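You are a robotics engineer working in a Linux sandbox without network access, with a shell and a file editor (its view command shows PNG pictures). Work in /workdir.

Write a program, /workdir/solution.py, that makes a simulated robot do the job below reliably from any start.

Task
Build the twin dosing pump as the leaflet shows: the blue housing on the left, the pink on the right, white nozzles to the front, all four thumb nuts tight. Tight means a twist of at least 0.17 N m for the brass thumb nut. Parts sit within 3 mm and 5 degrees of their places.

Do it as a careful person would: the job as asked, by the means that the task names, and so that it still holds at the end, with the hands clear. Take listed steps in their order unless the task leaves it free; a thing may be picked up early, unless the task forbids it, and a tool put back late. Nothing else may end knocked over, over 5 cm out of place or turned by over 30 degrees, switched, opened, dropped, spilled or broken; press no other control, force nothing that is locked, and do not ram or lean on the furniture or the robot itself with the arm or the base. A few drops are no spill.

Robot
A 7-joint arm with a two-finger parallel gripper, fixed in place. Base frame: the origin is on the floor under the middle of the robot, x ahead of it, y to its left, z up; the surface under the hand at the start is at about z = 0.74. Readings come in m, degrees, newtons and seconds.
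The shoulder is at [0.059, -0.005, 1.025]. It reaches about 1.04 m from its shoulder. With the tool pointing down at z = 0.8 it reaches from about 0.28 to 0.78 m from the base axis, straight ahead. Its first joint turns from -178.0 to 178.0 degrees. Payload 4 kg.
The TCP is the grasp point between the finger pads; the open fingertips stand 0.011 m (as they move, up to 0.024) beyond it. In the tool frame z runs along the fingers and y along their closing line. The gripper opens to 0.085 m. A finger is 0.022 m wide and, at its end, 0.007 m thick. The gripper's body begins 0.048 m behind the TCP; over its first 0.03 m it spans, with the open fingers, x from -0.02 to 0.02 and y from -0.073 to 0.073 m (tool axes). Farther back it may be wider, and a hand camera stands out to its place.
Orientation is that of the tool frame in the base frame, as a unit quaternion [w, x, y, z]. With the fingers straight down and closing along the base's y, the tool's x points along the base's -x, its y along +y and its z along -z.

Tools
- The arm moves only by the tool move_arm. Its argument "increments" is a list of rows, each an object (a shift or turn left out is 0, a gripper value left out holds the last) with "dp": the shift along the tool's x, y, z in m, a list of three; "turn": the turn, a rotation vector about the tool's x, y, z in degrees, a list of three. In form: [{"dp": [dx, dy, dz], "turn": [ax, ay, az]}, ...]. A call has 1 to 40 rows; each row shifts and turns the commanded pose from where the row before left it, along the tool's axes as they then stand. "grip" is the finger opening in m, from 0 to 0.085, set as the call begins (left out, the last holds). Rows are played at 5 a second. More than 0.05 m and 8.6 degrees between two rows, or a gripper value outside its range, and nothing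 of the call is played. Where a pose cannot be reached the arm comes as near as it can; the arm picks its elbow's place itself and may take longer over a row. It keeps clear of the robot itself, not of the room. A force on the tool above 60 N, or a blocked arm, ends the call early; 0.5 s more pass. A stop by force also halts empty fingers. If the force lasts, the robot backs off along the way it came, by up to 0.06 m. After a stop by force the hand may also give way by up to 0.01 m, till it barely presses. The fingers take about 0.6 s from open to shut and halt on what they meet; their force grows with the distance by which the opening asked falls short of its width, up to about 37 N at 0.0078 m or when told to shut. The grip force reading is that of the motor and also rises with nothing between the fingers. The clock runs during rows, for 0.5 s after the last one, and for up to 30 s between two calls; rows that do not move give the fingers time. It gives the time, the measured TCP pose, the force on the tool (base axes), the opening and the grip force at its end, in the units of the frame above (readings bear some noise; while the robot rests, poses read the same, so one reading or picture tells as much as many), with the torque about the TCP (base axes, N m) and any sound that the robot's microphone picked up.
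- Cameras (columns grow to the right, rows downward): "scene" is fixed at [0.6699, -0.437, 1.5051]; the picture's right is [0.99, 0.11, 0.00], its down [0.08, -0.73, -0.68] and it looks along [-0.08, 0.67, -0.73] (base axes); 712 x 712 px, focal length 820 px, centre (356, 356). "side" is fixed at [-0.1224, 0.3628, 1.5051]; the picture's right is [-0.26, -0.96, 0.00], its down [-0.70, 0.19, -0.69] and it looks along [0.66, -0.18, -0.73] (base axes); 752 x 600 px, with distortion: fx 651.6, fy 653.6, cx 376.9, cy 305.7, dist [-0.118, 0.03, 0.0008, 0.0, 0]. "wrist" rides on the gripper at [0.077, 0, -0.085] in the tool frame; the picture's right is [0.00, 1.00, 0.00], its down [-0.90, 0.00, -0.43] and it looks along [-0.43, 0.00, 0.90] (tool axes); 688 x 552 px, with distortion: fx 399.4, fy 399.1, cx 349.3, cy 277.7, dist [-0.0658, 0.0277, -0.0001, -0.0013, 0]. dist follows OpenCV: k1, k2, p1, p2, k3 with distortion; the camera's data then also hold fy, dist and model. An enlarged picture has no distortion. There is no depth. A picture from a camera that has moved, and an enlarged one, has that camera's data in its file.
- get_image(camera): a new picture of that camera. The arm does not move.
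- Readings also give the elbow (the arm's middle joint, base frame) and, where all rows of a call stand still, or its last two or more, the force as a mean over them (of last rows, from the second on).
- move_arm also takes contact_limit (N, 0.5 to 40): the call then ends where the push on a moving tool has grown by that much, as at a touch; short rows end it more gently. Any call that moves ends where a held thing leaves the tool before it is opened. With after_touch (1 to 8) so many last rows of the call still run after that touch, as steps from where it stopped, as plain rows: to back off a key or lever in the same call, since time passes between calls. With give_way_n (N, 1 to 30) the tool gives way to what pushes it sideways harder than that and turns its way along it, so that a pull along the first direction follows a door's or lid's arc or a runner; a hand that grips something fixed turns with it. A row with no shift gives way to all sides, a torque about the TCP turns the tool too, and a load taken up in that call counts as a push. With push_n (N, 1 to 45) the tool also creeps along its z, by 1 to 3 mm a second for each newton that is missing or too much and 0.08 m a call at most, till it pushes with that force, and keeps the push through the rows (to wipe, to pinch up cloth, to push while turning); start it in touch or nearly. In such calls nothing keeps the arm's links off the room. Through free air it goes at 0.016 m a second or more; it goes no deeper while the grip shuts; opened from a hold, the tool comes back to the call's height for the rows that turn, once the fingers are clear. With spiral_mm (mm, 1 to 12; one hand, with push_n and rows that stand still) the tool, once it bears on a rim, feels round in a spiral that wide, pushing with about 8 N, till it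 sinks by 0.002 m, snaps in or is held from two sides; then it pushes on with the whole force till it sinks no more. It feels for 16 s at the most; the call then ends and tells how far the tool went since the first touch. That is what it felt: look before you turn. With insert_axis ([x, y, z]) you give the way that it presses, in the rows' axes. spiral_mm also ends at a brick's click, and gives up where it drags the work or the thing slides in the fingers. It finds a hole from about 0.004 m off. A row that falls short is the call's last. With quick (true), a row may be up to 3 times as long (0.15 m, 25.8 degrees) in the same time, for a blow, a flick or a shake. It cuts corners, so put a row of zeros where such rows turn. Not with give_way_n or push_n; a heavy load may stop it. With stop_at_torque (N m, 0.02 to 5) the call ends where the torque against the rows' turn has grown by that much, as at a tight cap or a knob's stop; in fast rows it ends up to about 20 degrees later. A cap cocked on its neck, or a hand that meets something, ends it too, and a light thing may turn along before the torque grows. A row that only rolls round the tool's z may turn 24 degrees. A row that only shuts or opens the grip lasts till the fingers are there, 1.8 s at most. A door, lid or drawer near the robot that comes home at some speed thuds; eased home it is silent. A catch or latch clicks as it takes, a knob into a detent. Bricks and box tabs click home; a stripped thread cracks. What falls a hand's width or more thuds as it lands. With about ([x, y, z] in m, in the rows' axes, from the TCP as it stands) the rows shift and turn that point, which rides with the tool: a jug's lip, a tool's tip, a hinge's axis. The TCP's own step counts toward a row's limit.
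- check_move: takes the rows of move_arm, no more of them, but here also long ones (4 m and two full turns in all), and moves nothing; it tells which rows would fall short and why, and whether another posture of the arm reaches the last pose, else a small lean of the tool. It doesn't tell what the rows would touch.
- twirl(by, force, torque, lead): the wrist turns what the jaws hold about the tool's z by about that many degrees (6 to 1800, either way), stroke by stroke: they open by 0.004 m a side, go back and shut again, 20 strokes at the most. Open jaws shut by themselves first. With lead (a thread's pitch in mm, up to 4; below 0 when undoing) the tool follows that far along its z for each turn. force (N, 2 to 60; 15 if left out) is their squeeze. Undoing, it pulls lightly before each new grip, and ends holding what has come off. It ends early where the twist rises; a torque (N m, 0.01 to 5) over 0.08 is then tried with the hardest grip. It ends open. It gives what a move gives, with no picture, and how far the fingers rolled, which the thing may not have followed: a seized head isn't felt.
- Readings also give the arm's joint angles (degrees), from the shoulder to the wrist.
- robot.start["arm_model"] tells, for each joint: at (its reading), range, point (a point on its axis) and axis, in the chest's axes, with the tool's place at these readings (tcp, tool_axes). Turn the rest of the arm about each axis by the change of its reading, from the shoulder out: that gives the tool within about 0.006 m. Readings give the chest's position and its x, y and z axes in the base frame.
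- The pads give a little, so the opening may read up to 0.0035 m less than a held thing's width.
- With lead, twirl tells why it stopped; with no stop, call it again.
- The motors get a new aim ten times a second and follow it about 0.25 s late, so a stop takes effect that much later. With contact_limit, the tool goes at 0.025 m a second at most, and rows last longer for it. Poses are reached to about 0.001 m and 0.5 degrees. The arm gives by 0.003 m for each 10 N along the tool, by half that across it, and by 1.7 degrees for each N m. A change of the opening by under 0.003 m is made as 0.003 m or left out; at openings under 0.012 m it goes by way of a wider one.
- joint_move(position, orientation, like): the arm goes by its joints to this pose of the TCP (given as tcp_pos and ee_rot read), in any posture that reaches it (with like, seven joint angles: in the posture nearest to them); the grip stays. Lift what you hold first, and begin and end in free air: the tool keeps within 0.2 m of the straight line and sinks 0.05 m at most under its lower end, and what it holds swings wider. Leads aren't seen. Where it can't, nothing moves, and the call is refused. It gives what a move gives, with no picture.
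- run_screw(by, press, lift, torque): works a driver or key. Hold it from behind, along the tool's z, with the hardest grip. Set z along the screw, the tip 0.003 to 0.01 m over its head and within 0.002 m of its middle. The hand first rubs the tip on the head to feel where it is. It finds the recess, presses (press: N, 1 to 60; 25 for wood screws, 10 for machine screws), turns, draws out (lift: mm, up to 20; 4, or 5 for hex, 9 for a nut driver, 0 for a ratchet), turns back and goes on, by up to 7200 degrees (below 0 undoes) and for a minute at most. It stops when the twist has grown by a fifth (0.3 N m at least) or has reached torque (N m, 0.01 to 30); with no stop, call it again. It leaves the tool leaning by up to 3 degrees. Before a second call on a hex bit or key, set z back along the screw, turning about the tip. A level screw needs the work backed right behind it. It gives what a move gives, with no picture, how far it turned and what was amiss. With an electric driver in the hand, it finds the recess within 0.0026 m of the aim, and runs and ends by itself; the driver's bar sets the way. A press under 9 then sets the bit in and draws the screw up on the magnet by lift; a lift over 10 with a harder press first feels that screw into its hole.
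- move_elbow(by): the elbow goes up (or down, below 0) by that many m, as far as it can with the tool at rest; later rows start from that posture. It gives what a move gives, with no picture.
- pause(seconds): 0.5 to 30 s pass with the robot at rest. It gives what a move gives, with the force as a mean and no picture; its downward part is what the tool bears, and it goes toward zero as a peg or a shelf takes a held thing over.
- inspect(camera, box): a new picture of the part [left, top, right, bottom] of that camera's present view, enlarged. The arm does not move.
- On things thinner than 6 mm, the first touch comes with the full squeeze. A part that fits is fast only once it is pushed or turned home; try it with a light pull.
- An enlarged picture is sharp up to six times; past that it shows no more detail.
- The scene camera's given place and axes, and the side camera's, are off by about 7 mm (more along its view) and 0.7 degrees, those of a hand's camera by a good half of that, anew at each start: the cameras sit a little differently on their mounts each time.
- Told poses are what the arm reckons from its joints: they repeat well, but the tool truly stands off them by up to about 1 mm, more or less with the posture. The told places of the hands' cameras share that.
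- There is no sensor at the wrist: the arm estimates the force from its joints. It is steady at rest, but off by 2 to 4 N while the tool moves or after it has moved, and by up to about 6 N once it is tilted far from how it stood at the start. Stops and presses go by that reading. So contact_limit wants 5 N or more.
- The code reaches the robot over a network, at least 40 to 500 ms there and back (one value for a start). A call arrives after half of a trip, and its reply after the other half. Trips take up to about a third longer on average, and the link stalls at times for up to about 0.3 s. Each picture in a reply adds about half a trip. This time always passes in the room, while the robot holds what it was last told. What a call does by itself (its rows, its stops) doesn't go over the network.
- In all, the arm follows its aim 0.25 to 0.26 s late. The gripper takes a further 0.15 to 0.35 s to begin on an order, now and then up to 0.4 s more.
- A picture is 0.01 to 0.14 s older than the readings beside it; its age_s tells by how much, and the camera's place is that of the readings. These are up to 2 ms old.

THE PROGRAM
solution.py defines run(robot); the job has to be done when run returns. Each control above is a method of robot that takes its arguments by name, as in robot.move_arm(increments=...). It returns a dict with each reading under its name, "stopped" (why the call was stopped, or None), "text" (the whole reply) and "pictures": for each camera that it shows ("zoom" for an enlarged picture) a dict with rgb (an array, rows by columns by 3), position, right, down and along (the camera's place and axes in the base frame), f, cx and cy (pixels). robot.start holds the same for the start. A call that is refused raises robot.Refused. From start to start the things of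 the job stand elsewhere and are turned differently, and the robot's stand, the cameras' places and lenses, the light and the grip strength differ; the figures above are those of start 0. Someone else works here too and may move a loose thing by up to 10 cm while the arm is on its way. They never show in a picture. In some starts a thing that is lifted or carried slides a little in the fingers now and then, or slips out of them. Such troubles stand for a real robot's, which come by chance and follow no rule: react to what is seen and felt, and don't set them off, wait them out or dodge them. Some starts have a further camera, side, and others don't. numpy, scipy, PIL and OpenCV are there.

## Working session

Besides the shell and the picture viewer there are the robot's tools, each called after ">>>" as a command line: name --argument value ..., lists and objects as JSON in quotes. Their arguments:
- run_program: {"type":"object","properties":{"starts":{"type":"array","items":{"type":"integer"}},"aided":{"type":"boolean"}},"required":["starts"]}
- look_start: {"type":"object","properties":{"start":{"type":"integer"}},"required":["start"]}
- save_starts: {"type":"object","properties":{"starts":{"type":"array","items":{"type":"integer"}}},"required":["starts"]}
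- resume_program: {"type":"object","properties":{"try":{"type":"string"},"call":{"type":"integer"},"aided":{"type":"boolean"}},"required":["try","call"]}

Start 0 reads:
t: 0.0
tcp_pos: [0.5251, 0.1394, 1.0801]
ee_rot: [0.0, 0.0, 1.0, 0.0]
force: [0.0, 0.0, 0.0]
wrist_torque: [0.0, 0.0, 0.0]
grip_width: 0.0852
finger_force: 0.2
joint angles: [-8.1, 30.2, -44.9, 68.3, 20.8, 89.4, 147.1]
elbow: [0.264, -0.0371, 1.3911]
chest position: [-0.0, 0.0001, 1.0248]
chest axes: [[1.0, -0.0002, 0.0], [0.0002, 1.0, 0.0], [0.0, 0.0, 1.0]]
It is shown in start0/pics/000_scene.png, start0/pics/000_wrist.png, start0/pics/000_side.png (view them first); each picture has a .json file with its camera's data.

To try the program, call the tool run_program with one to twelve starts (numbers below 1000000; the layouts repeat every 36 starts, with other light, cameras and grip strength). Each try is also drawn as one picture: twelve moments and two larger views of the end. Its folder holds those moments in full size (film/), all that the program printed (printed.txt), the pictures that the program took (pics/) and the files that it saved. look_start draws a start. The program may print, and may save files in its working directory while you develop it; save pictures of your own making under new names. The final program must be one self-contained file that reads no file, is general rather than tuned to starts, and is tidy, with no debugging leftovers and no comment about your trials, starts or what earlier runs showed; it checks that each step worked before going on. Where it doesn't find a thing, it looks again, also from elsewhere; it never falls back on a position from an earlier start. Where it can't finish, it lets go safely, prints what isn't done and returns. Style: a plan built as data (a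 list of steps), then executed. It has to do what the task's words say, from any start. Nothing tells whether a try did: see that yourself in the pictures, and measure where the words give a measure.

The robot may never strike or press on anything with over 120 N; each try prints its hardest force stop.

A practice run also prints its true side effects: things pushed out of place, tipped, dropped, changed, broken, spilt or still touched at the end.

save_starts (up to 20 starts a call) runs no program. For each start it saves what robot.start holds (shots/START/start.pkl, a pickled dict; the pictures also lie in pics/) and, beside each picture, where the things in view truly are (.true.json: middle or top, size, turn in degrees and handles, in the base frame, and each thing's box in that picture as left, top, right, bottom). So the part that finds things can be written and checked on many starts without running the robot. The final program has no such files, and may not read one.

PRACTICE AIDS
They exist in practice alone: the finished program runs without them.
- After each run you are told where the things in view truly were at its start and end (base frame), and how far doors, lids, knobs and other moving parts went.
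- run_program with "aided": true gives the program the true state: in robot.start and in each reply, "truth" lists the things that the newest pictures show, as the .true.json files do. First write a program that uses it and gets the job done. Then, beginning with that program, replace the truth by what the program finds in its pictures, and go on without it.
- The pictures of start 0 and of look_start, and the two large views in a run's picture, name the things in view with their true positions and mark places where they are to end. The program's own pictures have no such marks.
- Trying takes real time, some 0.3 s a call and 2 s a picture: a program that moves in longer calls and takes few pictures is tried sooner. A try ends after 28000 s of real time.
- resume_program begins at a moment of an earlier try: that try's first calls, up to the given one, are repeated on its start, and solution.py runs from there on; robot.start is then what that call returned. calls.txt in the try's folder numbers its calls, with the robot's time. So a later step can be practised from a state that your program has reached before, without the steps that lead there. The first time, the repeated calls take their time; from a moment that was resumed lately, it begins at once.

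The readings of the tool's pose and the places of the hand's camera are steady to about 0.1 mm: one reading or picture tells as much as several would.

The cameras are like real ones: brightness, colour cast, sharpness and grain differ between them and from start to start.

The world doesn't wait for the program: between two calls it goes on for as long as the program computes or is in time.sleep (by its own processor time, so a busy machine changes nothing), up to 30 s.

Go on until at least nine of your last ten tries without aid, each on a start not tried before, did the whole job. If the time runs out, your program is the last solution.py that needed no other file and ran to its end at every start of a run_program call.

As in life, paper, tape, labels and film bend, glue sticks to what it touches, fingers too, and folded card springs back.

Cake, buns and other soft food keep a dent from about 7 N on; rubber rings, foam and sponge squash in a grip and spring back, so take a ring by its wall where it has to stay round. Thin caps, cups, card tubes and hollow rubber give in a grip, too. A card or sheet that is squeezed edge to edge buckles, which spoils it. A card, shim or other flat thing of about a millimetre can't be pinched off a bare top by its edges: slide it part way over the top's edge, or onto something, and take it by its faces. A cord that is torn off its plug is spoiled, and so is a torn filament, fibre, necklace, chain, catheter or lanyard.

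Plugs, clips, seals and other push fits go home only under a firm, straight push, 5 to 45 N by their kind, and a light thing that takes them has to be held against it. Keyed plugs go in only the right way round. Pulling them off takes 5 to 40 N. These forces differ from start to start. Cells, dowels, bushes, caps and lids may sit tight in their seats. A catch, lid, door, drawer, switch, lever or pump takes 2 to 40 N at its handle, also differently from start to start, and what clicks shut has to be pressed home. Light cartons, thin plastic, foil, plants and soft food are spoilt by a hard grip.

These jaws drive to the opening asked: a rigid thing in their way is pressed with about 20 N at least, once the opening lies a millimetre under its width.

```bash
cd /workdir; ls -laR . | head -60; for f in start0/pics/*.json; do echo $f; cat $f; echo; done; nproc; free -g; python3 -V; pip list 2>/dev/null
```

```text
.:
total 16
drwxr-xr-x  4 agent agent 4096 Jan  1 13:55 .
drwxr-xr-x 22 root  root  4096 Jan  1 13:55 ..
drwxr-xr-x  2 agent agent 4096 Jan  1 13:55 pics
drwxr-xr-x  3 agent agent 4096 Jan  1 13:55 start0

./pics:
total 8
drwxr-xr-x 2 agent agent 4096 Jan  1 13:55 .
drwxr-xr-x 4 agent agent 4096 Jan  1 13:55 ..

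./start0:
total 12
drwxr-xr-x 3 agent agent 4096 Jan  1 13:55 .
drwxr-xr-x 4 agent agent 4096 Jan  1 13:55 ..
drwxr-xr-x 2 agent agent 4096 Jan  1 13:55 pics

./start0/pics:
total 1952
drwxr-xr-x 2 agent agent   4096 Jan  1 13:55 .
drwxr-xr-x 3 agent agent   4096 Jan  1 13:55 ..
-rw-r--r-- 1 agent agent    195 Jan  1  1970 000_scene.json
-rw-r--r-- 1 agent agent 728264 Jan  1  1970 000_scene.png
-rw-r--r-- 1 agent agent    272 Jan  1  1970 000_side.json
-rw-r--r-- 1 agent agent 667154 Jan  1  1970 000_side.png
-rw-r--r-- 1 agent agent    273 Jan  1  1970 000_wrist.json
-rw-r--r-- 1 agent agent 578830 Jan  1  1970 000_wrist.png
start0/pics/000_scene.json
{"position": [0.6699, -0.437, 1.5051], "right": [0.9936, 0.1132, 0.0], "down": [0.0831, -0.7293, -0.6792], "along": [-0.0769, 0.6748, -0.734], "f": 820.3, "cx": 356.0, "cy": 356.0, "age_s": 0.04}
start0/pics/000_side.json
{"position": [-0.1224, 0.3628, 1.5051], "right": [-0.2642, -0.9645, 0.0], "down": [-0.7013, 0.1921, -0.6865], "along": [0.6621, -0.1813, -0.7271], "f": 651.6, "cx": 376.9, "cy": 305.7, "fy": 653.6, "dist": [-0.118, 0.03, 0.0008, 0.0, 0], "model": "radial", "age_s": 0.036}
start0/pics/000_wrist.json
{"position": [0.4483, 0.1405, 1.165], "right": [0.0013, 1.0, 0.001], "down": [0.9031, -0.0016, 0.4295], "along": [0.4295, 0.0003, -0.9031], "f": 399.4, "cx": 349.3, "cy": 277.7, "fy": 399.1, "dist": [-0.0658, 0.0277, -0.0001, -0.0013, 0], "model": "radial", "age_s": 0.034}
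2
               total        used        free      shared  buff/cache   available
Mem:               3           0           3           0           0           3
Swap:              0           0           0
Python 3.13.15
```

View /workdir/start0/pics/000_scene.png

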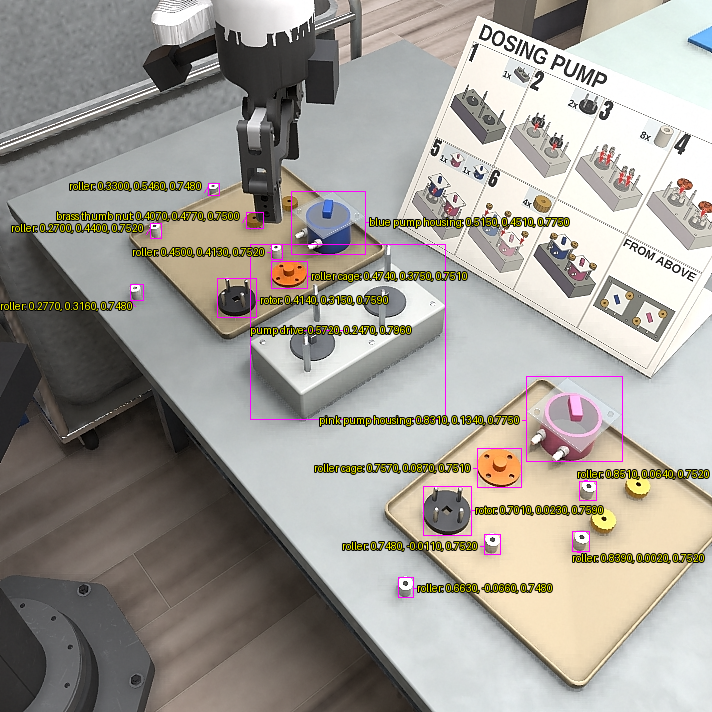

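View /workdir/start0/pics/000_wrist.png

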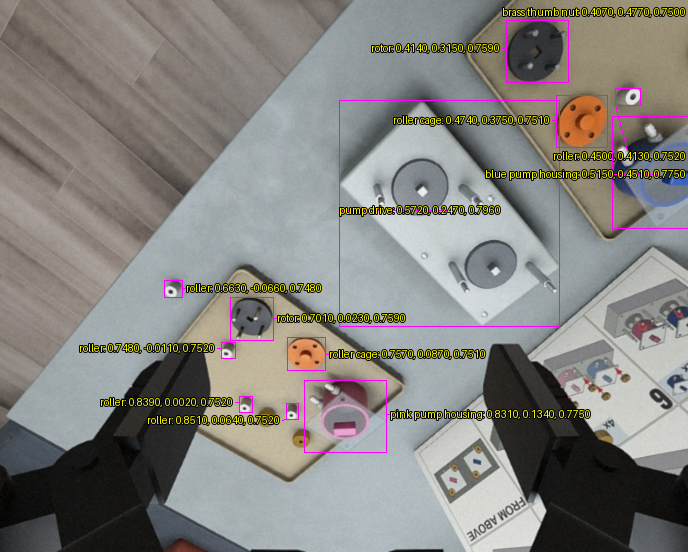

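View /workdir/start0/pics/000_side.png

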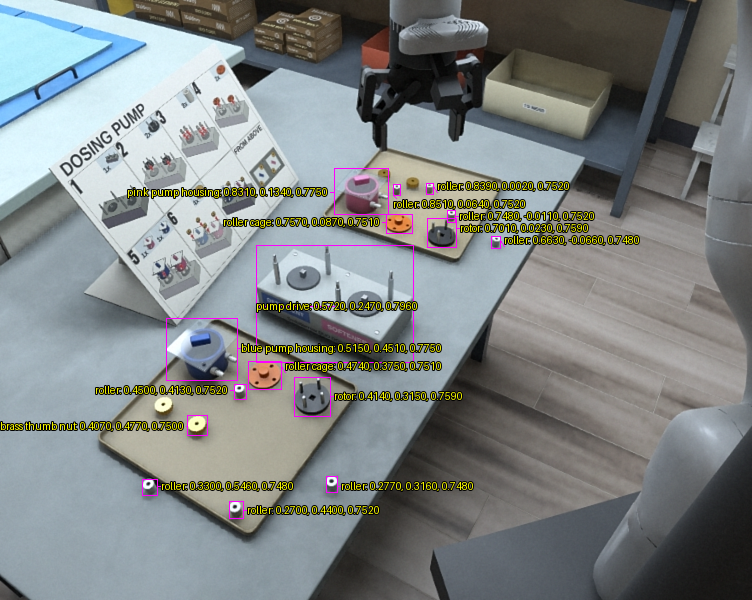

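>>> save_starts --starts '[0,1,2,3,4,5,6,7,8,9,10,11,12,13,14,15,16,17]'

```text
shots/0: start.pkl, pics/000_scene.true.json, pics/000_wrist.true.json, pics/000_side.true.json
shots/1: start.pkl, pics/000_scene.true.json, pics/000_wrist.true.json, pics/000_side.true.json
shots/2: start.pkl, pics/000_scene.true.json, pics/000_wrist.true.json, pics/000_side.true.json
shots/3: start.pkl, pics/000_scene.true.json, pics/000_wrist.true.json, pics/000_side.true.json
shots/4: start.pkl, pics/000_scene.true.json, pics/000_wrist.true.json, pics/000_side.true.json
shots/5: start.pkl, pics/000_scene.true.json, pics/000_wrist.true.json, pics/000_side.true.json
shots/6: start.pkl, pics/000_scene.true.json, pics/000_wrist.true.json, pics/000_side.true.json
shots/7: start.pkl, pics/000_scene.true.json, pics/000_wrist.true.json, pics/000_side.true.json
shots/8: start.pkl, pics/000_scene.true.json, pics/000_wrist.true.json, pics/000_side.true.json
shots/9: start.pkl, pics/000_scene.true.json, pics/000_wrist.true.json, pics/000_side.true.json
shots/10: start.pkl, pics/000_scene.true.json, pics/000_wrist.true.json, pics/000_side.true.json
shots/11: start.pkl, pics/000_scene.true.json, pics/000_wrist.true.json, pics/000_side.true.json
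shots/12: start.pkl, pics/000_scene.true.json, pics/000_wrist.true.json, pics/000_side.true.json
shots/13: start.pkl, pics/000_scene.true.json, pics/000_wrist.true.json, pics/000_side.true.json
shots/14: start.pkl, pics/000_scene.true.json, pics/000_wrist.true.json, pics/000_side.true.json
shots/15: start.pkl, pics/000_scene.true.json, pics/000_wrist.true.json, pics/000_side.true.json
shots/16: start.pkl, pics/000_scene.true.json, pics/000_wrist.true.json, pics/000_side.true.json
shots/17: start.pkl, pics/000_scene.true.json, pics/000_wrist.true.json, pics/000_side.true.json
```

>>> look_start --start 1

```text
t: 0.0
tcp_pos: [0.4045, -0.1767, 1.0938]
ee_rot: [0.0, 0.0, 1.0, -0.001]
force: [0.0, 0.0, 0.0]
wrist_torque: [0.0, 0.0, 0.0]
grip_width: 0.0853
finger_force: 0.0
joint angles: [0.2, 10.8, 34.2, 87.2, -6.0, 83.9, -145.8]
elbow: [0.142, -0.006, 1.437]
chest position: [-0.0002, -0.0, 1.0247]
chest axes: [[1.0, 0.0, 0.0], [0.0, 1.0, 0.0], [0.0, 0.0, 1.0]]
pictures: runs/002_start1/pics/000_scene.png, runs/002_start1/pics/000_wrist.png, runs/002_start1/pics/000_side.png
```

```bash
cd /workdir; ls shots/0 shots/0/pics; cat shots/0/pics/000_scene.true.json; echo; python3 -c "
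import pickle,numpy as np
d=pickle.load(open('shots/0/start.pkl','rb'))
for k,v in d.items():
    if k=='pictures':
        for c,p in v.items(): print(c,{a:(b.shape if hasattr(b,'shape') else b) for a,b in p.items()})
    else: print(k,v)
"; python3 -c "import cv2,scipy,numpy;print(cv2.__version__,scipy.__version__,numpy.__version__)"; which gcc g++ cc; python3 -c "import torch" ; python3 -c "import mujoco"; python3 -c "import matplotlib"; python3 -c "import sklearn"
```

```text
shots/0:
pics
start.pkl

shots/0/pics:
000_scene.json
000_scene.png
000_scene.true.json
000_side.json
000_side.png
000_side.true.json
000_wrist.json
000_wrist.png
000_wrist.true.json
{"time_s": 0.0, "things": [{"name": "pump drive", "centre": [0.572, 0.247, 0.796], "size": [0.225, 0.105, 0.112], "yaw": -135.0, "tilt": 0, "foot_top_z": [0.74, 0.852], "box": [250, 244, 445, 419]}, {"name": "rotor", "centre": [0.414, 0.315, 0.759], "size": [0.05, 0.05, 0.031], "yaw": -45.0, "tilt": 0, "foot_top_z": [0.744, 0.775], "box": [217, 278, 256, 317]}, {"name": "roller", "centre": [0.277, 0.316, 0.748], "size": [0.014, 0.014, 0.016], "yaw": 174.0, "tilt": 0, "foot_top_z": [0.74, 0.756], "box": [130, 284, 143, 300]}, {"name": "roller", "centre": [0.27, 0.44, 0.752], "size": [0.014, 0.014, 0.016], "yaw": -44.0, "tilt": 0, "foot_top_z": [0.744, 0.76], "box": [150, 223, 161, 238]}, {"name": "roller", "centre": [0.45, 0.413, 0.752], "size": [0.014, 0.014, 0.016], "yaw": -30.0, "tilt": 0, "foot_top_z": [0.744, 0.76], "box": [271, 244, 282, 259]}, {"name": "roller", "centre": [0.33, 0.546, 0.748], "size": [0.014, 0.014, 0.016], "yaw": -117.0, "tilt": 0, "foot_top_z": [0.74, 0.756], "box": [208, 183, 219, 195]}, {"name": "roller cage", "centre": [0.474, 0.375, 0.751], "size": [0.048, 0.048, 0.015], "yaw": -45.0, "tilt":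 0, "foot_top_z": [0.744, 0.759], "box": [271, 261, 307, 288]}, {"name": "blue pump housing", "centre": [0.515, 0.451, 0.775], "size": [0.074, 0.083, 0.062], "yaw": -45.0, "tilt": 0, "foot_top_z": [0.744, 0.806], "box": [291, 191, 365, 254]}, {"name": "rotor", "centre": [0.701, 0.023, 0.759], "size": [0.05, 0.05, 0.031], "yaw": -41.0, "tilt": 0, "foot_top_z": [0.744, 0.775], "box": [423, 486, 471, 535]}, {"name": "roller", "centre": [0.851, 0.064, 0.752], "size": [0.014, 0.014, 0.016], "yaw": 50.0, "tilt": 0, "foot_top_z": [0.744, 0.76], "box": [579, 481, 596, 500]}, {"name": "roller", "centre": [0.839, 0.002, 0.752], "size": [0.014, 0.014, 0.016], "yaw": 137.0, "tilt": 0, "foot_top_z": [0.744, 0.76], "box": [572, 531, 589, 551]}, {"name": "roller", "centre": [0.663, -0.066, 0.748], "size": [0.014, 0.014, 0.016], "yaw": 108.0, "tilt": 0, "foot_top_z": [0.74, 0.756], "box": [398, 577, 413, 597]}, {"name": "roller", "centre": [0.748, -0.011, 0.752], "size": [0.014, 0.014, 0.016], "yaw": 23.0, "tilt": 0, "foot_top_z": [0.744, 0.76], "box": [484, 534, 500, 554]}, {"name": "roller cage", "centre": [0.757, 0.087, 0.751], "size": [0.048, 0.048, 0.015], "yaw": -41.0, "tilt": 0, "foot_top_z": [0.744, 0.759], "box": [477, 448, 521, 487]}, {"name": "pink pump housing", "centre": [0.831, 0.134, 0.775], "size": [0.074, 0.083, 0.062], "yaw": -41.0, "tilt": 0, "foot_top_z": [0.744, 0.806], "box": [526, 376, 622, 461]}, {"name": "brass thumb nut", "centre": [0.407, 0.477, 0.75], "size": [0.025, 0.025, 0.013], "yaw": -45.0, "tilt": 0, "foot_top_z": [0.744, 0.757], "box": [246, 212, 263, 228]}]}
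stopped None
text t: 0.0
tcp_pos: [0.5251, 0.1394, 1.0801]
ee_rot: [0.0, 0.0, 1.0, 0.0]
force: [0.0, 0.0, 0.0]
wrist_torque: [0.0, 0.0, 0.0]
grip_width: 0.0852
finger_force: 0.2
joint angles: [-8.1, 30.2, -44.9, 68.3, 20.8, 89.4, 147.1]
elbow: [0.264, -0.0371, 1.3911]
chest position: [-0.0, 0.0001, 1.0248]
chest axes: [[1.0, -0.0002, 0.0], [0.0002, 1.0, 0.0], [0.0, 0.0, 1.0]]
t 0.0
tcp_pos [0.5251, 0.1394, 1.0801]
ee_rot [0.0, 0.0, 1.0, 0.0]
force [0.0, 0.0, 0.0]
wrist_torque [0.0, 0.0, 0.0]
grip_width 0.0852
finger_force 0.2
joint angles [-8.1, 30.2, -44.9, 68.3, 20.8, 89.4, 147.1]
elbow [0.264, -0.0371, 1.3911]
chest position [-0.0, 0.0001, 1.0248]
chest axes [[1.0, -0.0002, 0.0], [0.0002, 1.0, 0.0], [0.0, 0.0, 1.0]]
scene {'position': (3,), 'right': (3,), 'down': (3,), 'along': (3,), 'f': 820.3, 'cx': 356.0, 'cy': 356.0, 'age_s': 0.04, 'rgb': (712, 712, 3)}
wrist {'position': (3,), 'right': (3,), 'down': (3,), 'along': (3,), 'f': 399.4, 'cx': 349.3, 'cy': 277.7, 'fy': 399.1, 'dist': (5,), 'model': 'radial', 'age_s': 0.034, 'rgb': (552, 688, 3)}
side {'position': (3,), 'right': (3,), 'down': (3,), 'along': (3,), 'f': 651.6, 'cx': 376.9, 'cy': 305.7, 'fy': 653.6, 'dist': (5,), 'model': 'radial', 'age_s': 0.036, 'rgb': (600, 752, 3)}
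arm_model {'at': [-8.12, 30.17, -44.92, 68.3, 20.77, 89.36, 147.1], 'range': [[-175.0, 175.0], [-126.0, 126.0], [-175.0, 175.0], [2.0, 145.0], [-175.0, 175.0], [-117.0, 117.0], [-175.0, 175.0]], 'point': [[0.06, 0.0, -0.1284], [0.0592, -0.0053, 0.0], [0.163, -0.0266, 0.1819], [0.2645, -0.0365, 0.366], [0.4363, 0.0817, 0.366], [0.5252, 0.1393, 0.3648], [0.5251, 0.1395, 0.1973]], 'axis': [[0.0, 0.0, 1.0], [0.1412, 0.99, 0.0], [-0.4976, 0.071, -0.8645], [-0.5043, 0.7873, 0.3549], [-0.8397, -0.5429, 0.0111], [-0.5429, 0.8398, 0.0003], [0.0, -0.0003, 1.0]], 'slides': [False, False, False, False, False, False, False], 'tcp': [0.5251, 0.1396, 0.0553], 'tool_axes': [[-1.0, 0.0004, 0.0], [0.0004, 1.0, 0.0003], [0.0, 0.0003, -1.0]]}
4.12.0 1.16.1 2.3.5which: no gcc in (/usr/local/sbin:/usr/local/bin:/usr/sbin:/usr/bin:/sbin:/bin)
which: no g++ in (/usr/local/sbin:/usr/local/bin:/usr/sbin:/usr/bin:/sbin:/bin)
which: no cc in (/usr/local/sbin:/usr/local/bin:/usr/sbin:/usr/bin:/sbin:/bin)
Traceback (most recent call last):
  File "<string>", line 1, in <module>
    import torch
ModuleNotFoundError: No module named 'torch'
Traceback (most recent call last):
  File "<string>", line 1, in <module>
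    import matplotlib
ModuleNotFoundError: No module named 'matplotlib'
Traceback (most recent call last):
  File "<string>", line 1, in <module>
    import sklearn
ModuleNotFoundError: No module named 'sklearn'
```

View /workdir/runs/002_start1/pics/000_scene.png

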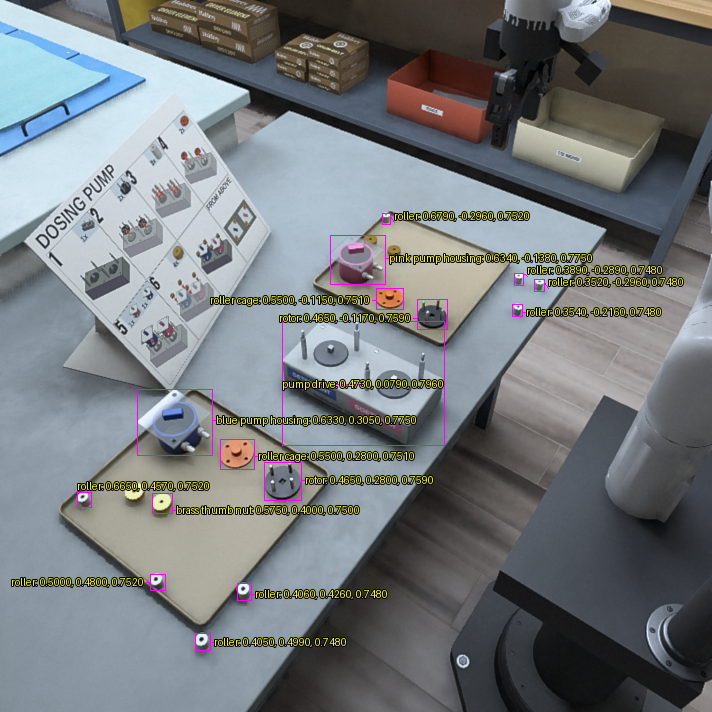

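View /workdir/runs/002_start1/pics/000_wrist.png

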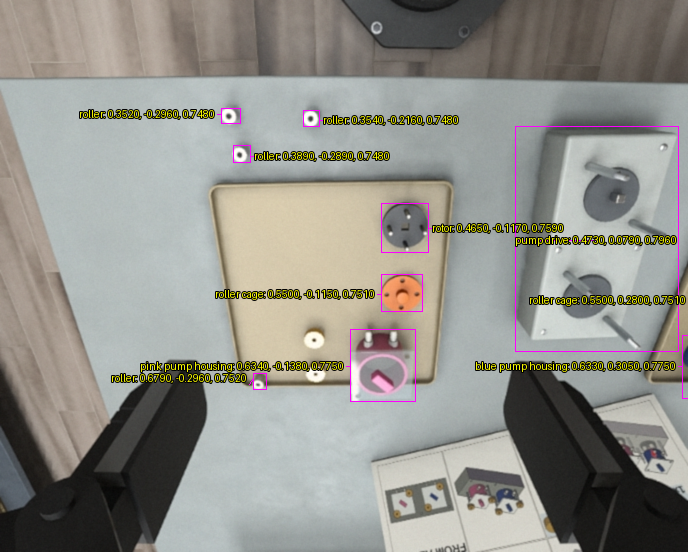

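>>> save_starts --starts '[18,19,20,21,22,23,24,25,26,27,28,29,30,31,32,33,34,35]'

```text
shots/18: start.pkl, pics/000_scene.true.json, pics/000_wrist.true.json, pics/000_side.true.json
shots/19: start.pkl, pics/000_scene.true.json, pics/000_wrist.true.json, pics/000_side.true.json
shots/20: start.pkl, pics/000_scene.true.json, pics/000_wrist.true.json, pics/000_side.true.json
shots/21: start.pkl, pics/000_scene.true.json, pics/000_wrist.true.json, pics/000_side.true.json
shots/22: start.pkl, pics/000_scene.true.json, pics/000_wrist.true.json, pics/000_side.true.json
shots/23: start.pkl, pics/000_scene.true.json, pics/000_wrist.true.json, pics/000_side.true.json
shots/24: start.pkl, pics/000_scene.true.json, pics/000_wrist.true.json, pics/000_side.true.json
shots/25: start.pkl, pics/000_scene.true.json, pics/000_wrist.true.json, pics/000_side.true.json
shots/26: start.pkl, pics/000_scene.true.json, pics/000_wrist.true.json, pics/000_side.true.json
shots/27: start.pkl, pics/000_scene.true.json, pics/000_wrist.true.json, pics/000_side.true.json
shots/28: start.pkl, pics/000_scene.true.json, pics/000_wrist.true.json, pics/000_side.true.json
shots/29: start.pkl, pics/000_scene.true.json, pics/000_wrist.true.json, pics/000_side.true.json
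shots/30: start.pkl, pics/000_scene.true.json, pics/000_wrist.true.json, pics/000_side.true.json
shots/31: start.pkl, pics/000_scene.true.json, pics/000_wrist.true.json, pics/000_side.true.json
shots/32: start.pkl, pics/000_scene.true.json, pics/000_wrist.true.json, pics/000_side.true.json
shots/33: start.pkl, pics/000_scene.true.json, pics/000_wrist.true.json, pics/000_side.true.json
shots/34: start.pkl, pics/000_scene.true.json, pics/000_wrist.true.json, pics/000_side.true.json
shots/35: start.pkl, pics/000_scene.true.json, pics/000_wrist.true.json, pics/000_side.true.json
```

```bash
cd /workdir; mkdir -p dev; cat > dev/summ.py <<'E'
import json,glob,pickle,numpy as np,cv2,os
for s in range(36):
    if not os.path.exists(f'shots/{s}'): continue
    th={}
    for f in glob.glob(f'shots/{s}/pics/*.true.json'):
        for t in json.load(open(f))['things']:
            th[(t['name'],tuple(t['centre']))]=t
    d=pickle.load(open(f'shots/{s}/start.pkl','rb'))
    dr=[t for k,t in th.items() if k[0]=='pump drive'][0]
    print(s,list(d['pictures']),d['tcp_pos'],'drive',dr['centre'],dr['yaw'],dr['size'],dr['foot_top_z'], 'n',len(th), 'maxr %.3f minr %.3f'%(max(np.hypot(*t['centre'][:2]) for t in th.values()),min(np.hypot(*t['centre'][:2]) for t in th.values())), set(t['tilt'] for t in th.values()))
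E
python3 dev/summ.py
```

```text
0 ['scene', 'wrist', 'side'] [0.5251, 0.1394, 1.0801] drive [0.572, 0.247, 0.796] -135.0 [0.225, 0.105, 0.112] [0.74, 0.852] n 16 maxr 0.853 minr 0.420 {0}
1 ['scene', 'wrist', 'side'] [0.4045, -0.1767, 1.0938] drive [0.473, 0.079, 0.796] -178.0 [0.225, 0.105, 0.112] [0.74, 0.852] n 16 maxr 0.807 minr 0.415 {0}
2 ['scene', 'wrist', 'side'] [0.4268, 0.1716, 1.0678] drive [0.471, 0.177, 0.796] 38.0 [0.225, 0.105, 0.112] [0.74, 0.852] n 16 maxr 0.896 minr 0.371 {0}
3 ['scene', 'wrist', 'side'] [0.493, 0.0611, 1.0759] drive [0.442, 0.28, 0.796] 126.0 [0.225, 0.105, 0.112] [0.74, 0.852] n 16 maxr 0.780 minr 0.442 {0}
4 ['scene', 'wrist', 'side'] [0.1592, 0.4317, 1.0657] drive [0.551, 0.24, 0.796] 70.0 [0.225, 0.105, 0.112] [0.74, 0.852] n 16 maxr 0.925 minr 0.479 {0}
5 ['scene', 'wrist', 'side'] [0.4302, 0.1628, 1.011] drive [0.467, -0.183, 0.796] -157.0 [0.225, 0.105, 0.112] [0.74, 0.852] n 16 maxr 0.785 minr 0.352 {0}
6 ['scene', 'wrist', 'side'] [0.4772, 0.1568, 1.0135] drive [0.501, 0.222, 0.796] -160.0 [0.225, 0.105, 0.112] [0.74, 0.852] n 16 maxr 0.829 minr 0.502 {0}
7 ['scene', 'wrist', 'side'] [0.5409, -0.0544, 1.0236] drive [0.53, 0.241, 0.796] -94.0 [0.225, 0.105, 0.112] [0.74, 0.852] n 16 maxr 0.843 minr 0.421 {0}
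8 ['scene', 'wrist', 'side'] [0.2252, -0.3536, 1.001] drive [0.401, -0.265, 0.796] 157.0 [0.225, 0.105, 0.112] [0.74, 0.852] n 16 maxr 0.847 minr 0.316 {0}
9 ['scene', 'wrist', 'side'] [0.4902, -0.2448, 1.0213] drive [0.439, -0.273, 0.796] -115.0 [0.225, 0.105, 0.112] [0.74, 0.852] n 16 maxr 0.815 minr 0.335 {0}
10 ['scene', 'wrist', 'side'] [0.5207, -0.0599, 1.0518] drive [0.385, -0.224, 0.796] -63.0 [0.225, 0.105, 0.112] [0.74, 0.852] n 16 maxr 0.825 minr 0.366 {0}
11 ['scene', 'wrist', 'side'] [0.4068, -0.2778, 1.1068] drive [0.419, -0.277, 0.796] -64.0 [0.225, 0.105, 0.112] [0.74, 0.852] n 16 maxr 0.734 minr 0.346 {0}
12 ['scene', 'wrist', 'side'] [0.2539, -0.4448, 1.0173] drive [0.443, -0.189, 0.796] -17.0 [0.225, 0.105, 0.112] [0.74, 0.852] n 16 maxr 0.694 minr 0.413 {0}
13 ['scene', 'wrist', 'side'] [0.5154, -0.0976, 1.0123] drive [0.438, 0.287, 0.796] 6.0 [0.225, 0.105, 0.112] [0.74, 0.852] n 16 maxr 0.809 minr 0.460 {0}
14 ['scene', 'wrist', 'side'] [0.4608, 0.1551, 1.0219] drive [0.459, -0.216, 0.796] -5.0 [0.225, 0.105, 0.112] [0.74, 0.852] n 16 maxr 0.842 minr 0.323 {0}
15 ['scene', 'wrist', 'side'] [0.2801, 0.3647, 1.0538] drive [0.452, 0.26, 0.796] 21.0 [0.225, 0.105, 0.112] [0.74, 0.852] n 16 maxr 0.725 minr 0.402 {0}
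16 ['scene', 'wrist', 'side'] [0.4575, -0.0486, 1.0589] drive [0.447, -0.163, 0.796] -51.0 [0.225, 0.105, 0.112] [0.74, 0.852] n 16 maxr 0.798 minr 0.416 {0}
17 ['scene', 'wrist', 'side'] [0.4599, 0.0279, 1.0758] drive [0.423, -0.144, 0.796] 172.0 [0.225, 0.105, 0.112] [0.74, 0.852] n 16 maxr 0.684 minr 0.373 {0}
18 ['scene', 'wrist', 'side'] [0.3927, -0.3005, 1.0402] drive [0.408, -0.132, 0.796] 166.0 [0.225, 0.105, 0.112] [0.74, 0.852] n 16 maxr 0.635 minr 0.374 {0}
19 ['scene', 'wrist', 'side'] [0.2841, 0.3119, 1.0181] drive [0.551, 0.045, 0.796] -163.0 [0.225, 0.105, 0.112] [0.74, 0.852] n 16 maxr 0.740 minr 0.488 {0}
20 ['scene', 'wrist', 'side'] [0.5428, -0.0759, 1.0214] drive [0.392, -0.238, 0.796] 177.0 [0.225, 0.105, 0.112] [0.74, 0.852] n 16 maxr 0.821 minr 0.289 {0}
21 ['scene', 'wrist', 'side'] [0.4594, -0.0137, 1.1062] drive [0.455, -0.273, 0.796] 14.0 [0.225, 0.105, 0.112] [0.74, 0.852] n 16 maxr 0.828 minr 0.359 {0}
22 ['scene', 'wrist', 'side'] [0.3486, 0.2753, 1.0867] drive [0.59, 0.215, 0.796] 114.0 [0.225, 0.105, 0.112] [0.74, 0.852] n 16 maxr 0.865 minr 0.423 {0}
23 ['scene', 'wrist', 'side'] [0.4598, -0.0151, 1.0527] drive [0.397, -0.117, 0.796] 120.0 [0.225, 0.105, 0.112] [0.74, 0.852] n 16 maxr 0.774 minr 0.368 {0}
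24 ['scene', 'wrist', 'side'] [0.5217, 0.0369, 1.0264] drive [0.472, -0.147, 0.796] 175.0 [0.225, 0.105, 0.112] [0.74, 0.852] n 16 maxr 0.704 minr 0.336 {0}
25 ['scene', 'wrist', 'side'] [0.4645, -0.2821, 1.0357] drive [0.489, -0.224, 0.796] -47.0 [0.225, 0.105, 0.112] [0.74, 0.852] n 16 maxr 0.815 minr 0.325 {0}
26 ['scene', 'wrist', 'side'] [0.3426, 0.3979, 1.0114] drive [0.553, 0.315, 0.796] -168.0 [0.225, 0.105, 0.112] [0.74, 0.852] n 16 maxr 0.845 minr 0.509 {0}
27 ['scene', 'wrist', 'side'] [0.4469, 0.1066, 1.098] drive [0.384, -0.234, 0.796] 31.0 [0.225, 0.105, 0.112] [0.74, 0.852] n 16 maxr 0.713 minr 0.310 {0}
28 ['scene', 'wrist', 'side'] [0.4135, -0.0964, 1.1104] drive [0.36, -0.109, 0.796] 92.0 [0.225, 0.105, 0.112] [0.74, 0.852] n 16 maxr 0.675 minr 0.295 {0}
29 ['scene', 'wrist', 'side'] [0.4708, -0.0406, 1.0179] drive [0.547, 0.133, 0.796] 84.0 [0.225, 0.105, 0.112] [0.74, 0.852] n 16 maxr 0.845 minr 0.448 {0}
30 ['scene', 'wrist', 'side'] [0.208, -0.3134, 1.1077] drive [0.38, -0.304, 0.796] -157.0 [0.225, 0.105, 0.112] [0.74, 0.852] n 16 maxr 0.741 minr 0.288 {0}
31 ['scene', 'wrist', 'side'] [0.2242, -0.3022, 1.1031] drive [0.395, -0.227, 0.796] -108.0 [0.225, 0.105, 0.112] [0.74, 0.852] n 16 maxr 0.721 minr 0.267 {0}
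32 ['scene', 'wrist', 'side'] [0.4597, 0.0034, 1.0305] drive [0.535, 0.313, 0.796] 44.0 [0.225, 0.105, 0.112] [0.74, 0.852] n 16 maxr 0.833 minr 0.437 {0}
33 ['scene', 'wrist', 'side'] [0.448, -0.1013, 1.0492] drive [0.608, 0.315, 0.796] 77.0 [0.225, 0.105, 0.112] [0.74, 0.852] n 16 maxr 0.860 minr 0.485 {0}
34 ['scene', 'wrist', 'side'] [0.2279, -0.3989, 1.0033] drive [0.382, -0.292, 0.796] 9.0 [0.225, 0.105, 0.112] [0.74, 0.852] n 16 maxr 0.812 minr 0.295 {0}
35 ['scene', 'wrist', 'side'] [0.4405, 0.1329, 1.0415] drive [0.514, 0.192, 0.796] -128.0 [0.225, 0.105, 0.112] [0.74, 0.852] n 16 maxr 0.824 minr 0.460 {0}
```

```bash
cd /workdir; cat > dev/mont.py <<'E'
import cv2,numpy as np,sys
def mont(files,cols,w,h=None,labels=None):
    ims=[]
    for i,f in enumerate(files):
        im=cv2.imread(f) if isinstance(f,str) else f
        hh=h or int(w*im.shape[0]/im.shape[1])
        s=min(w/im.shape[1],hh/im.shape[0])
        r=cv2.resize(im,None,fx=s,fy=s,interpolation=cv2.INTER_AREA if s<1 else cv2.INTER_CUBIC)
        c=np.zeros((hh,w,3),np.uint8); c[:r.shape[0],:r.shape[1]]=r[:hh,:w]
        if labels: cv2.putText(c,str(labels[i]),(4,18),0,0.6,(0,0,255),2)
        ims.append(c)
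    while len(ims)%cols: ims.append(np.zeros_like(ims[0]))
    return np.vstack([np.hstack(ims[i:i+cols]) for i in range(0,len(ims),cols)])
E
cd dev; python3 -c "
from mont import *
cv2.imwrite('m1.png',mont([f'../shots/{s}/pics/000_scene.png' for s in range(2,14)],4,480,480,list(range(2,14))))
cv2.imwrite('m2.png',mont([f'../shots/{s}/pics/000_wrist.png' for s in range(2,14)],4,480,390,list(range(2,14))))
"
```

```text
(no output)
```

View /workdir/dev/m1.png

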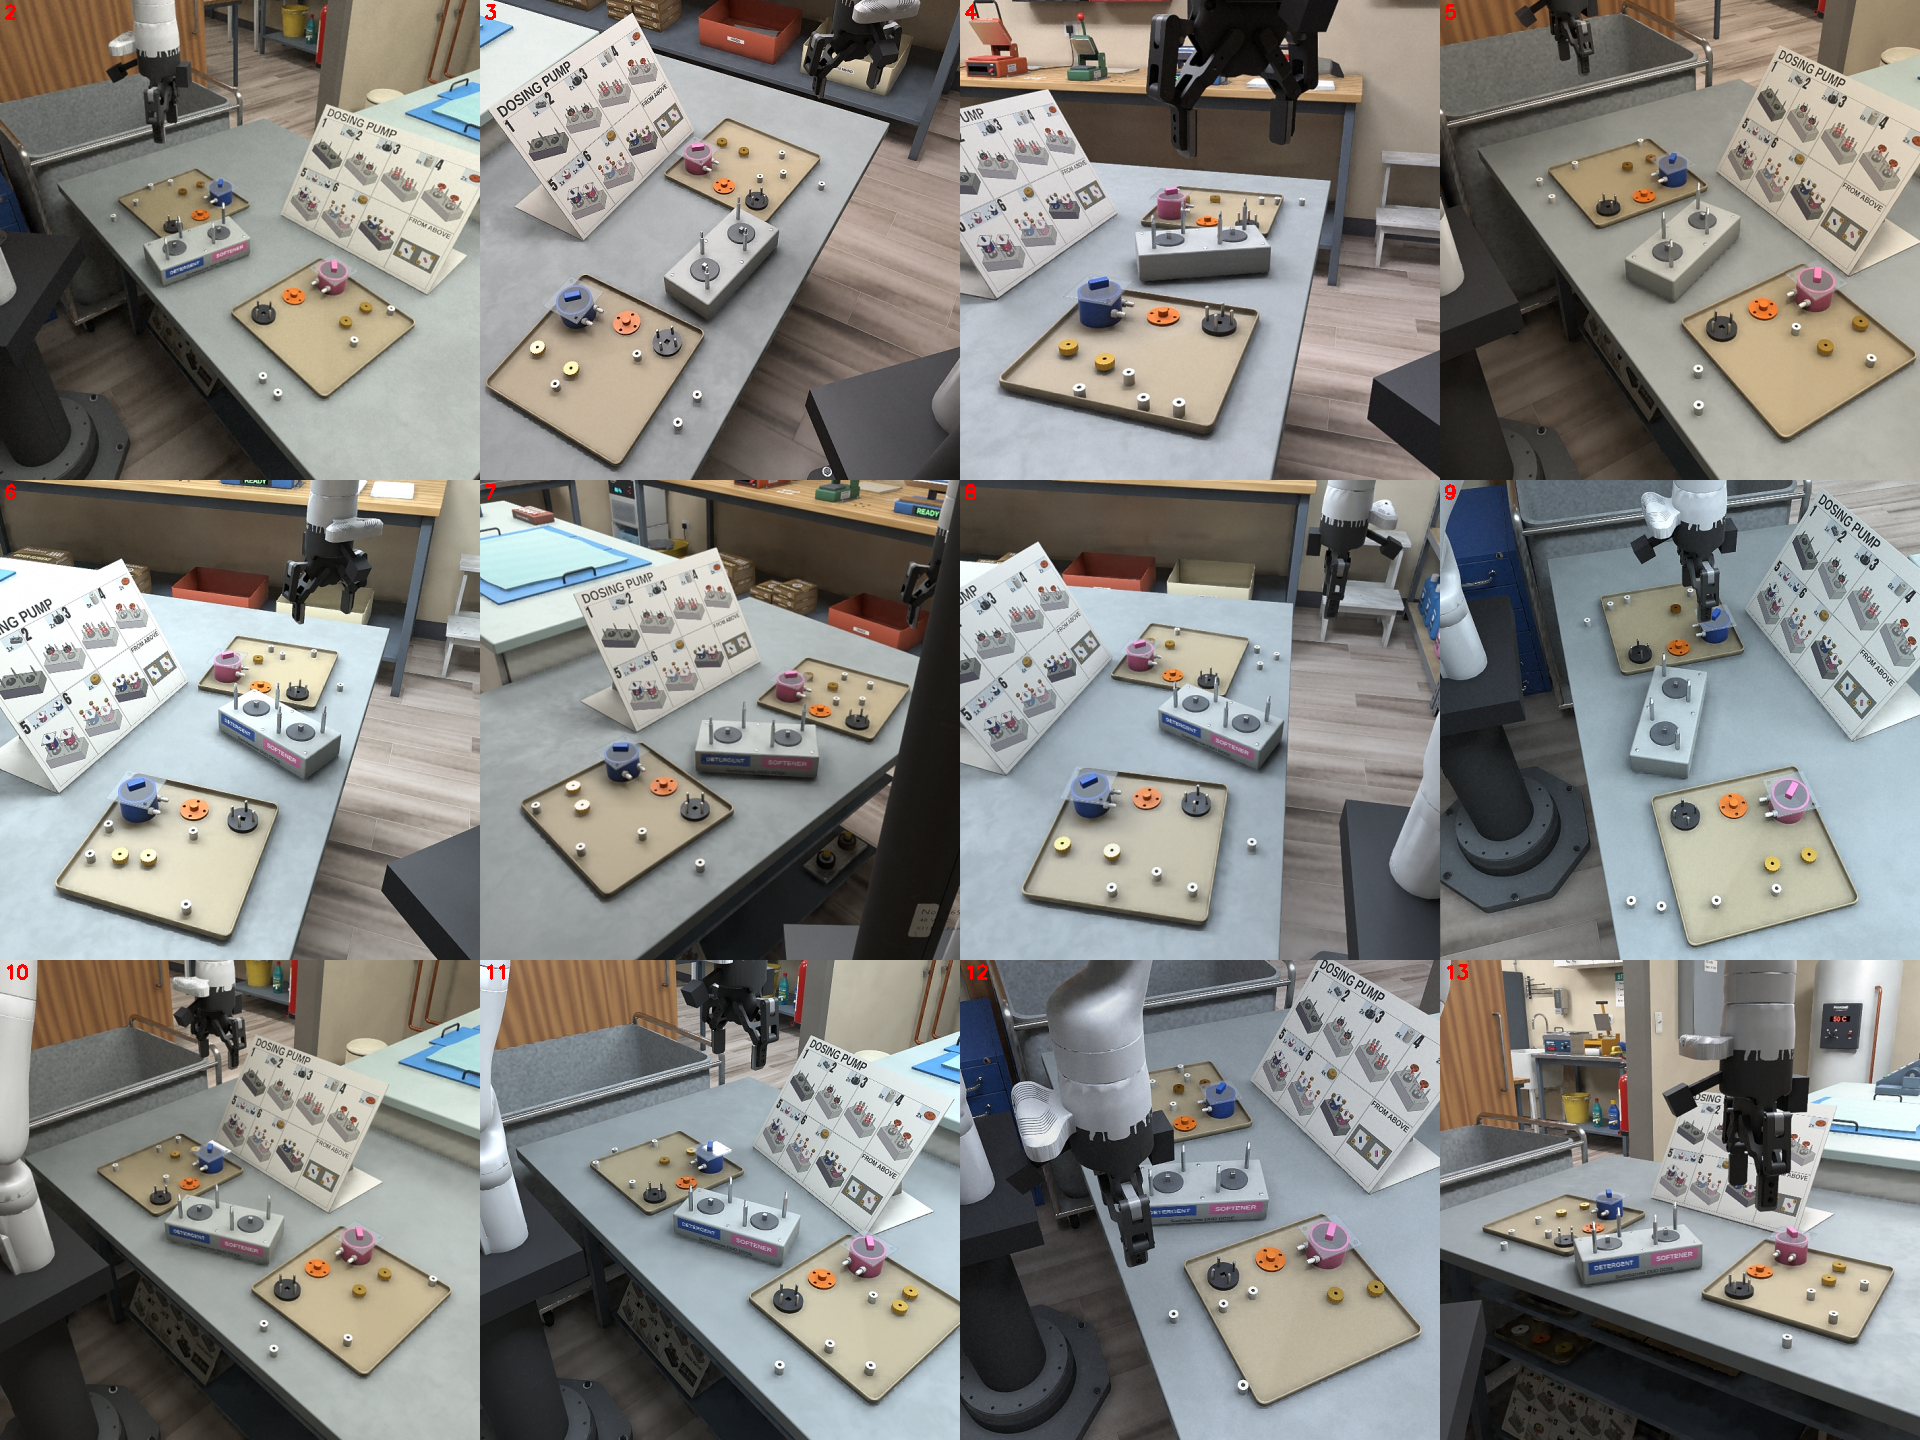

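View /workdir/dev/m2.png

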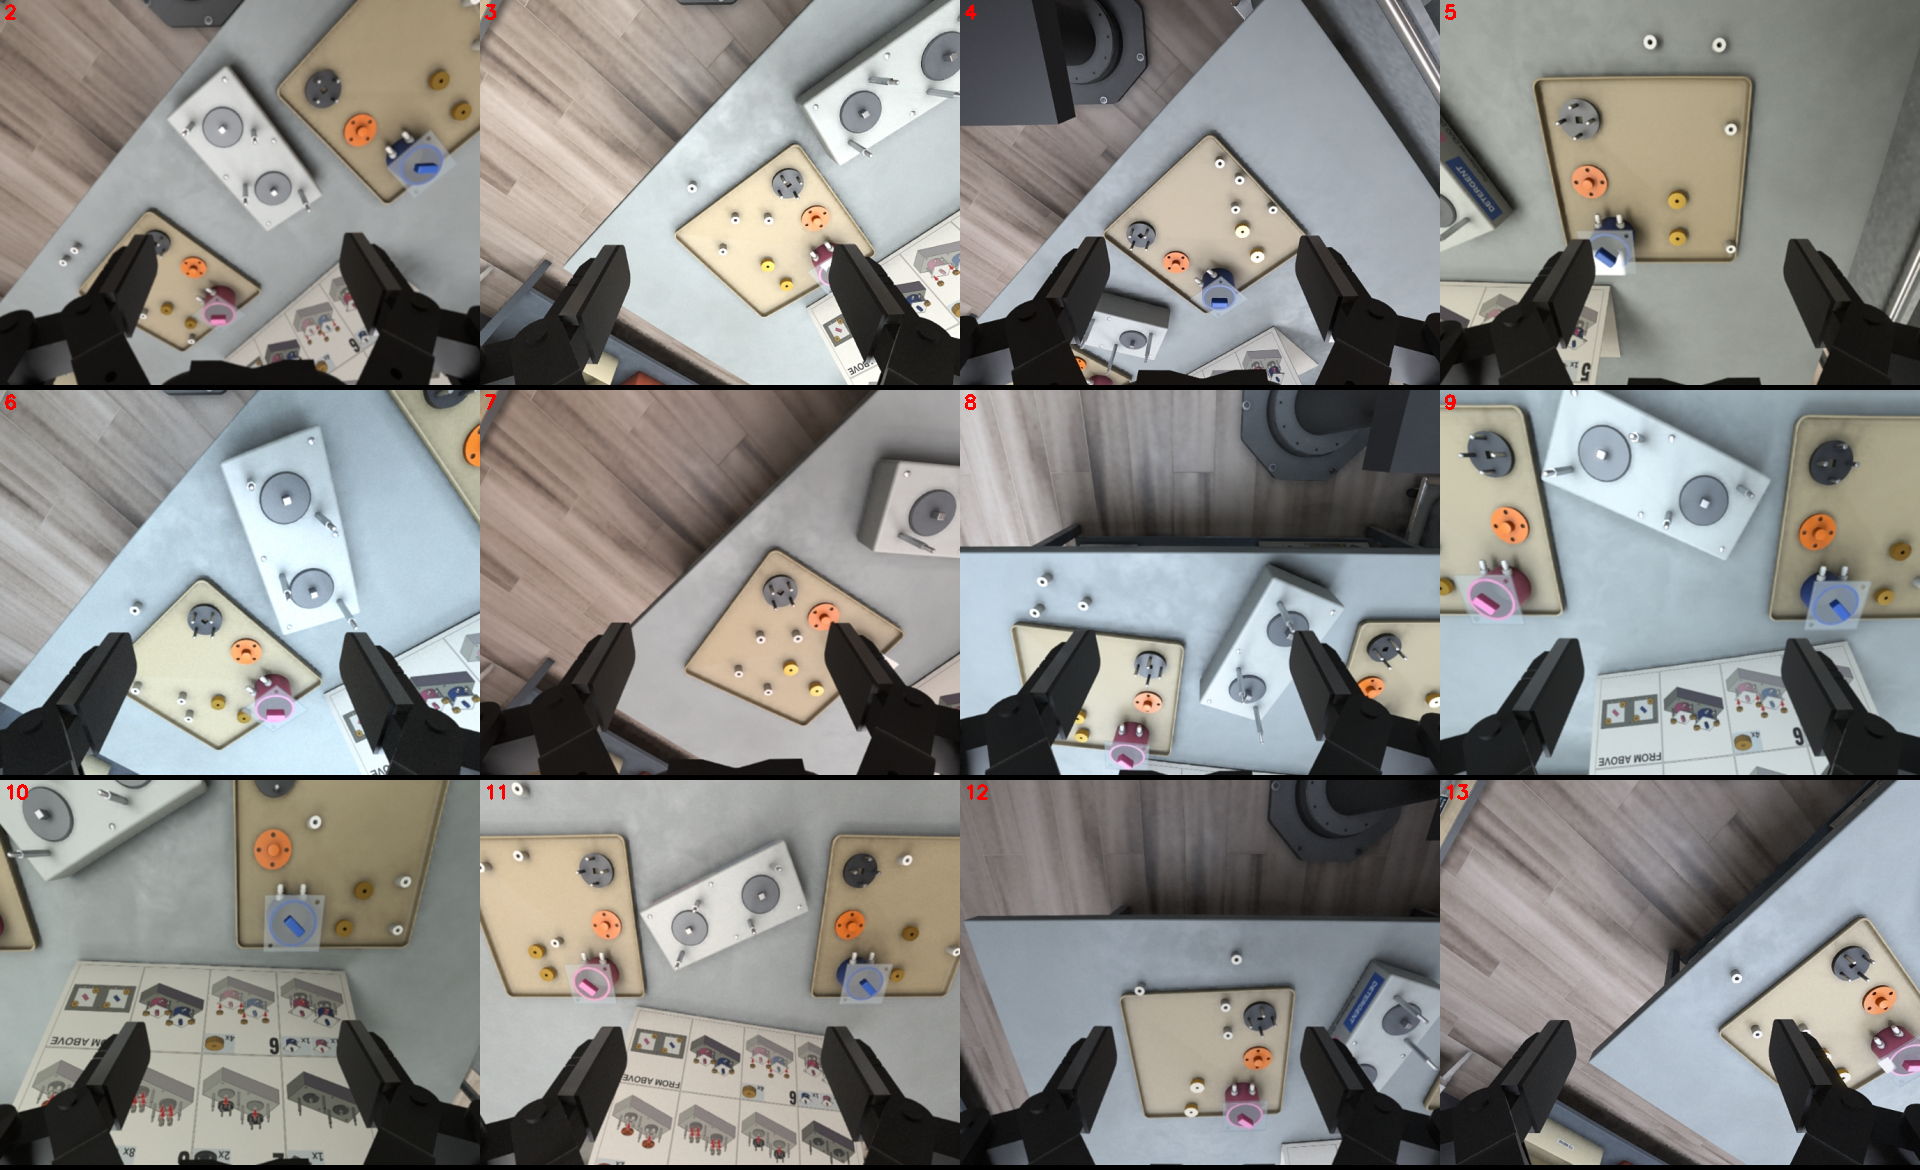

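```bash
cd /workdir; cat > solution.py <<'E'
import numpy as np, cv2, pickle
def run(robot):
    boxes=[(400,10,712,380),(420,30,580,190),(550,80,712,250),(400,140,560,300),(530,220,690,380),(240,230,450,430),(510,370,640,480),(410,440,540,550),(570,470,660,560)]
    for i,b in enumerate(boxes):
        r=robot.inspect(camera='scene',box=list(b))
        p=r['pictures']['zoom']
        print(b,p['rgb'].shape,{k:v for k,v in p.items() if k!='rgb'},r['t'])
    print(r['text'])
    r=robot.inspect(camera='wrist',box=[340,100,570,330]); p=r['pictures']['zoom'];print(p['rgb'].shape,{k:v for k,v in p.items() if k!='rgb'},r['t'])
    r=robot.inspect(camera='side',box=[40,40,310,330]); p=r['pictures']['zoom'];print(p['rgb'].shape,{k:v for k,v in p.items() if k!='rgb'},r['t'])
    r=robot.move_arm(increments=[{'dp':[0,0,0.01]}])
    print(r['text']); print(list(r), list(r['pictures']))
    print(r['truth'])
    print([x for x in dir(robot) if not x.startswith('_')])
E
```

```text
(no output)
```

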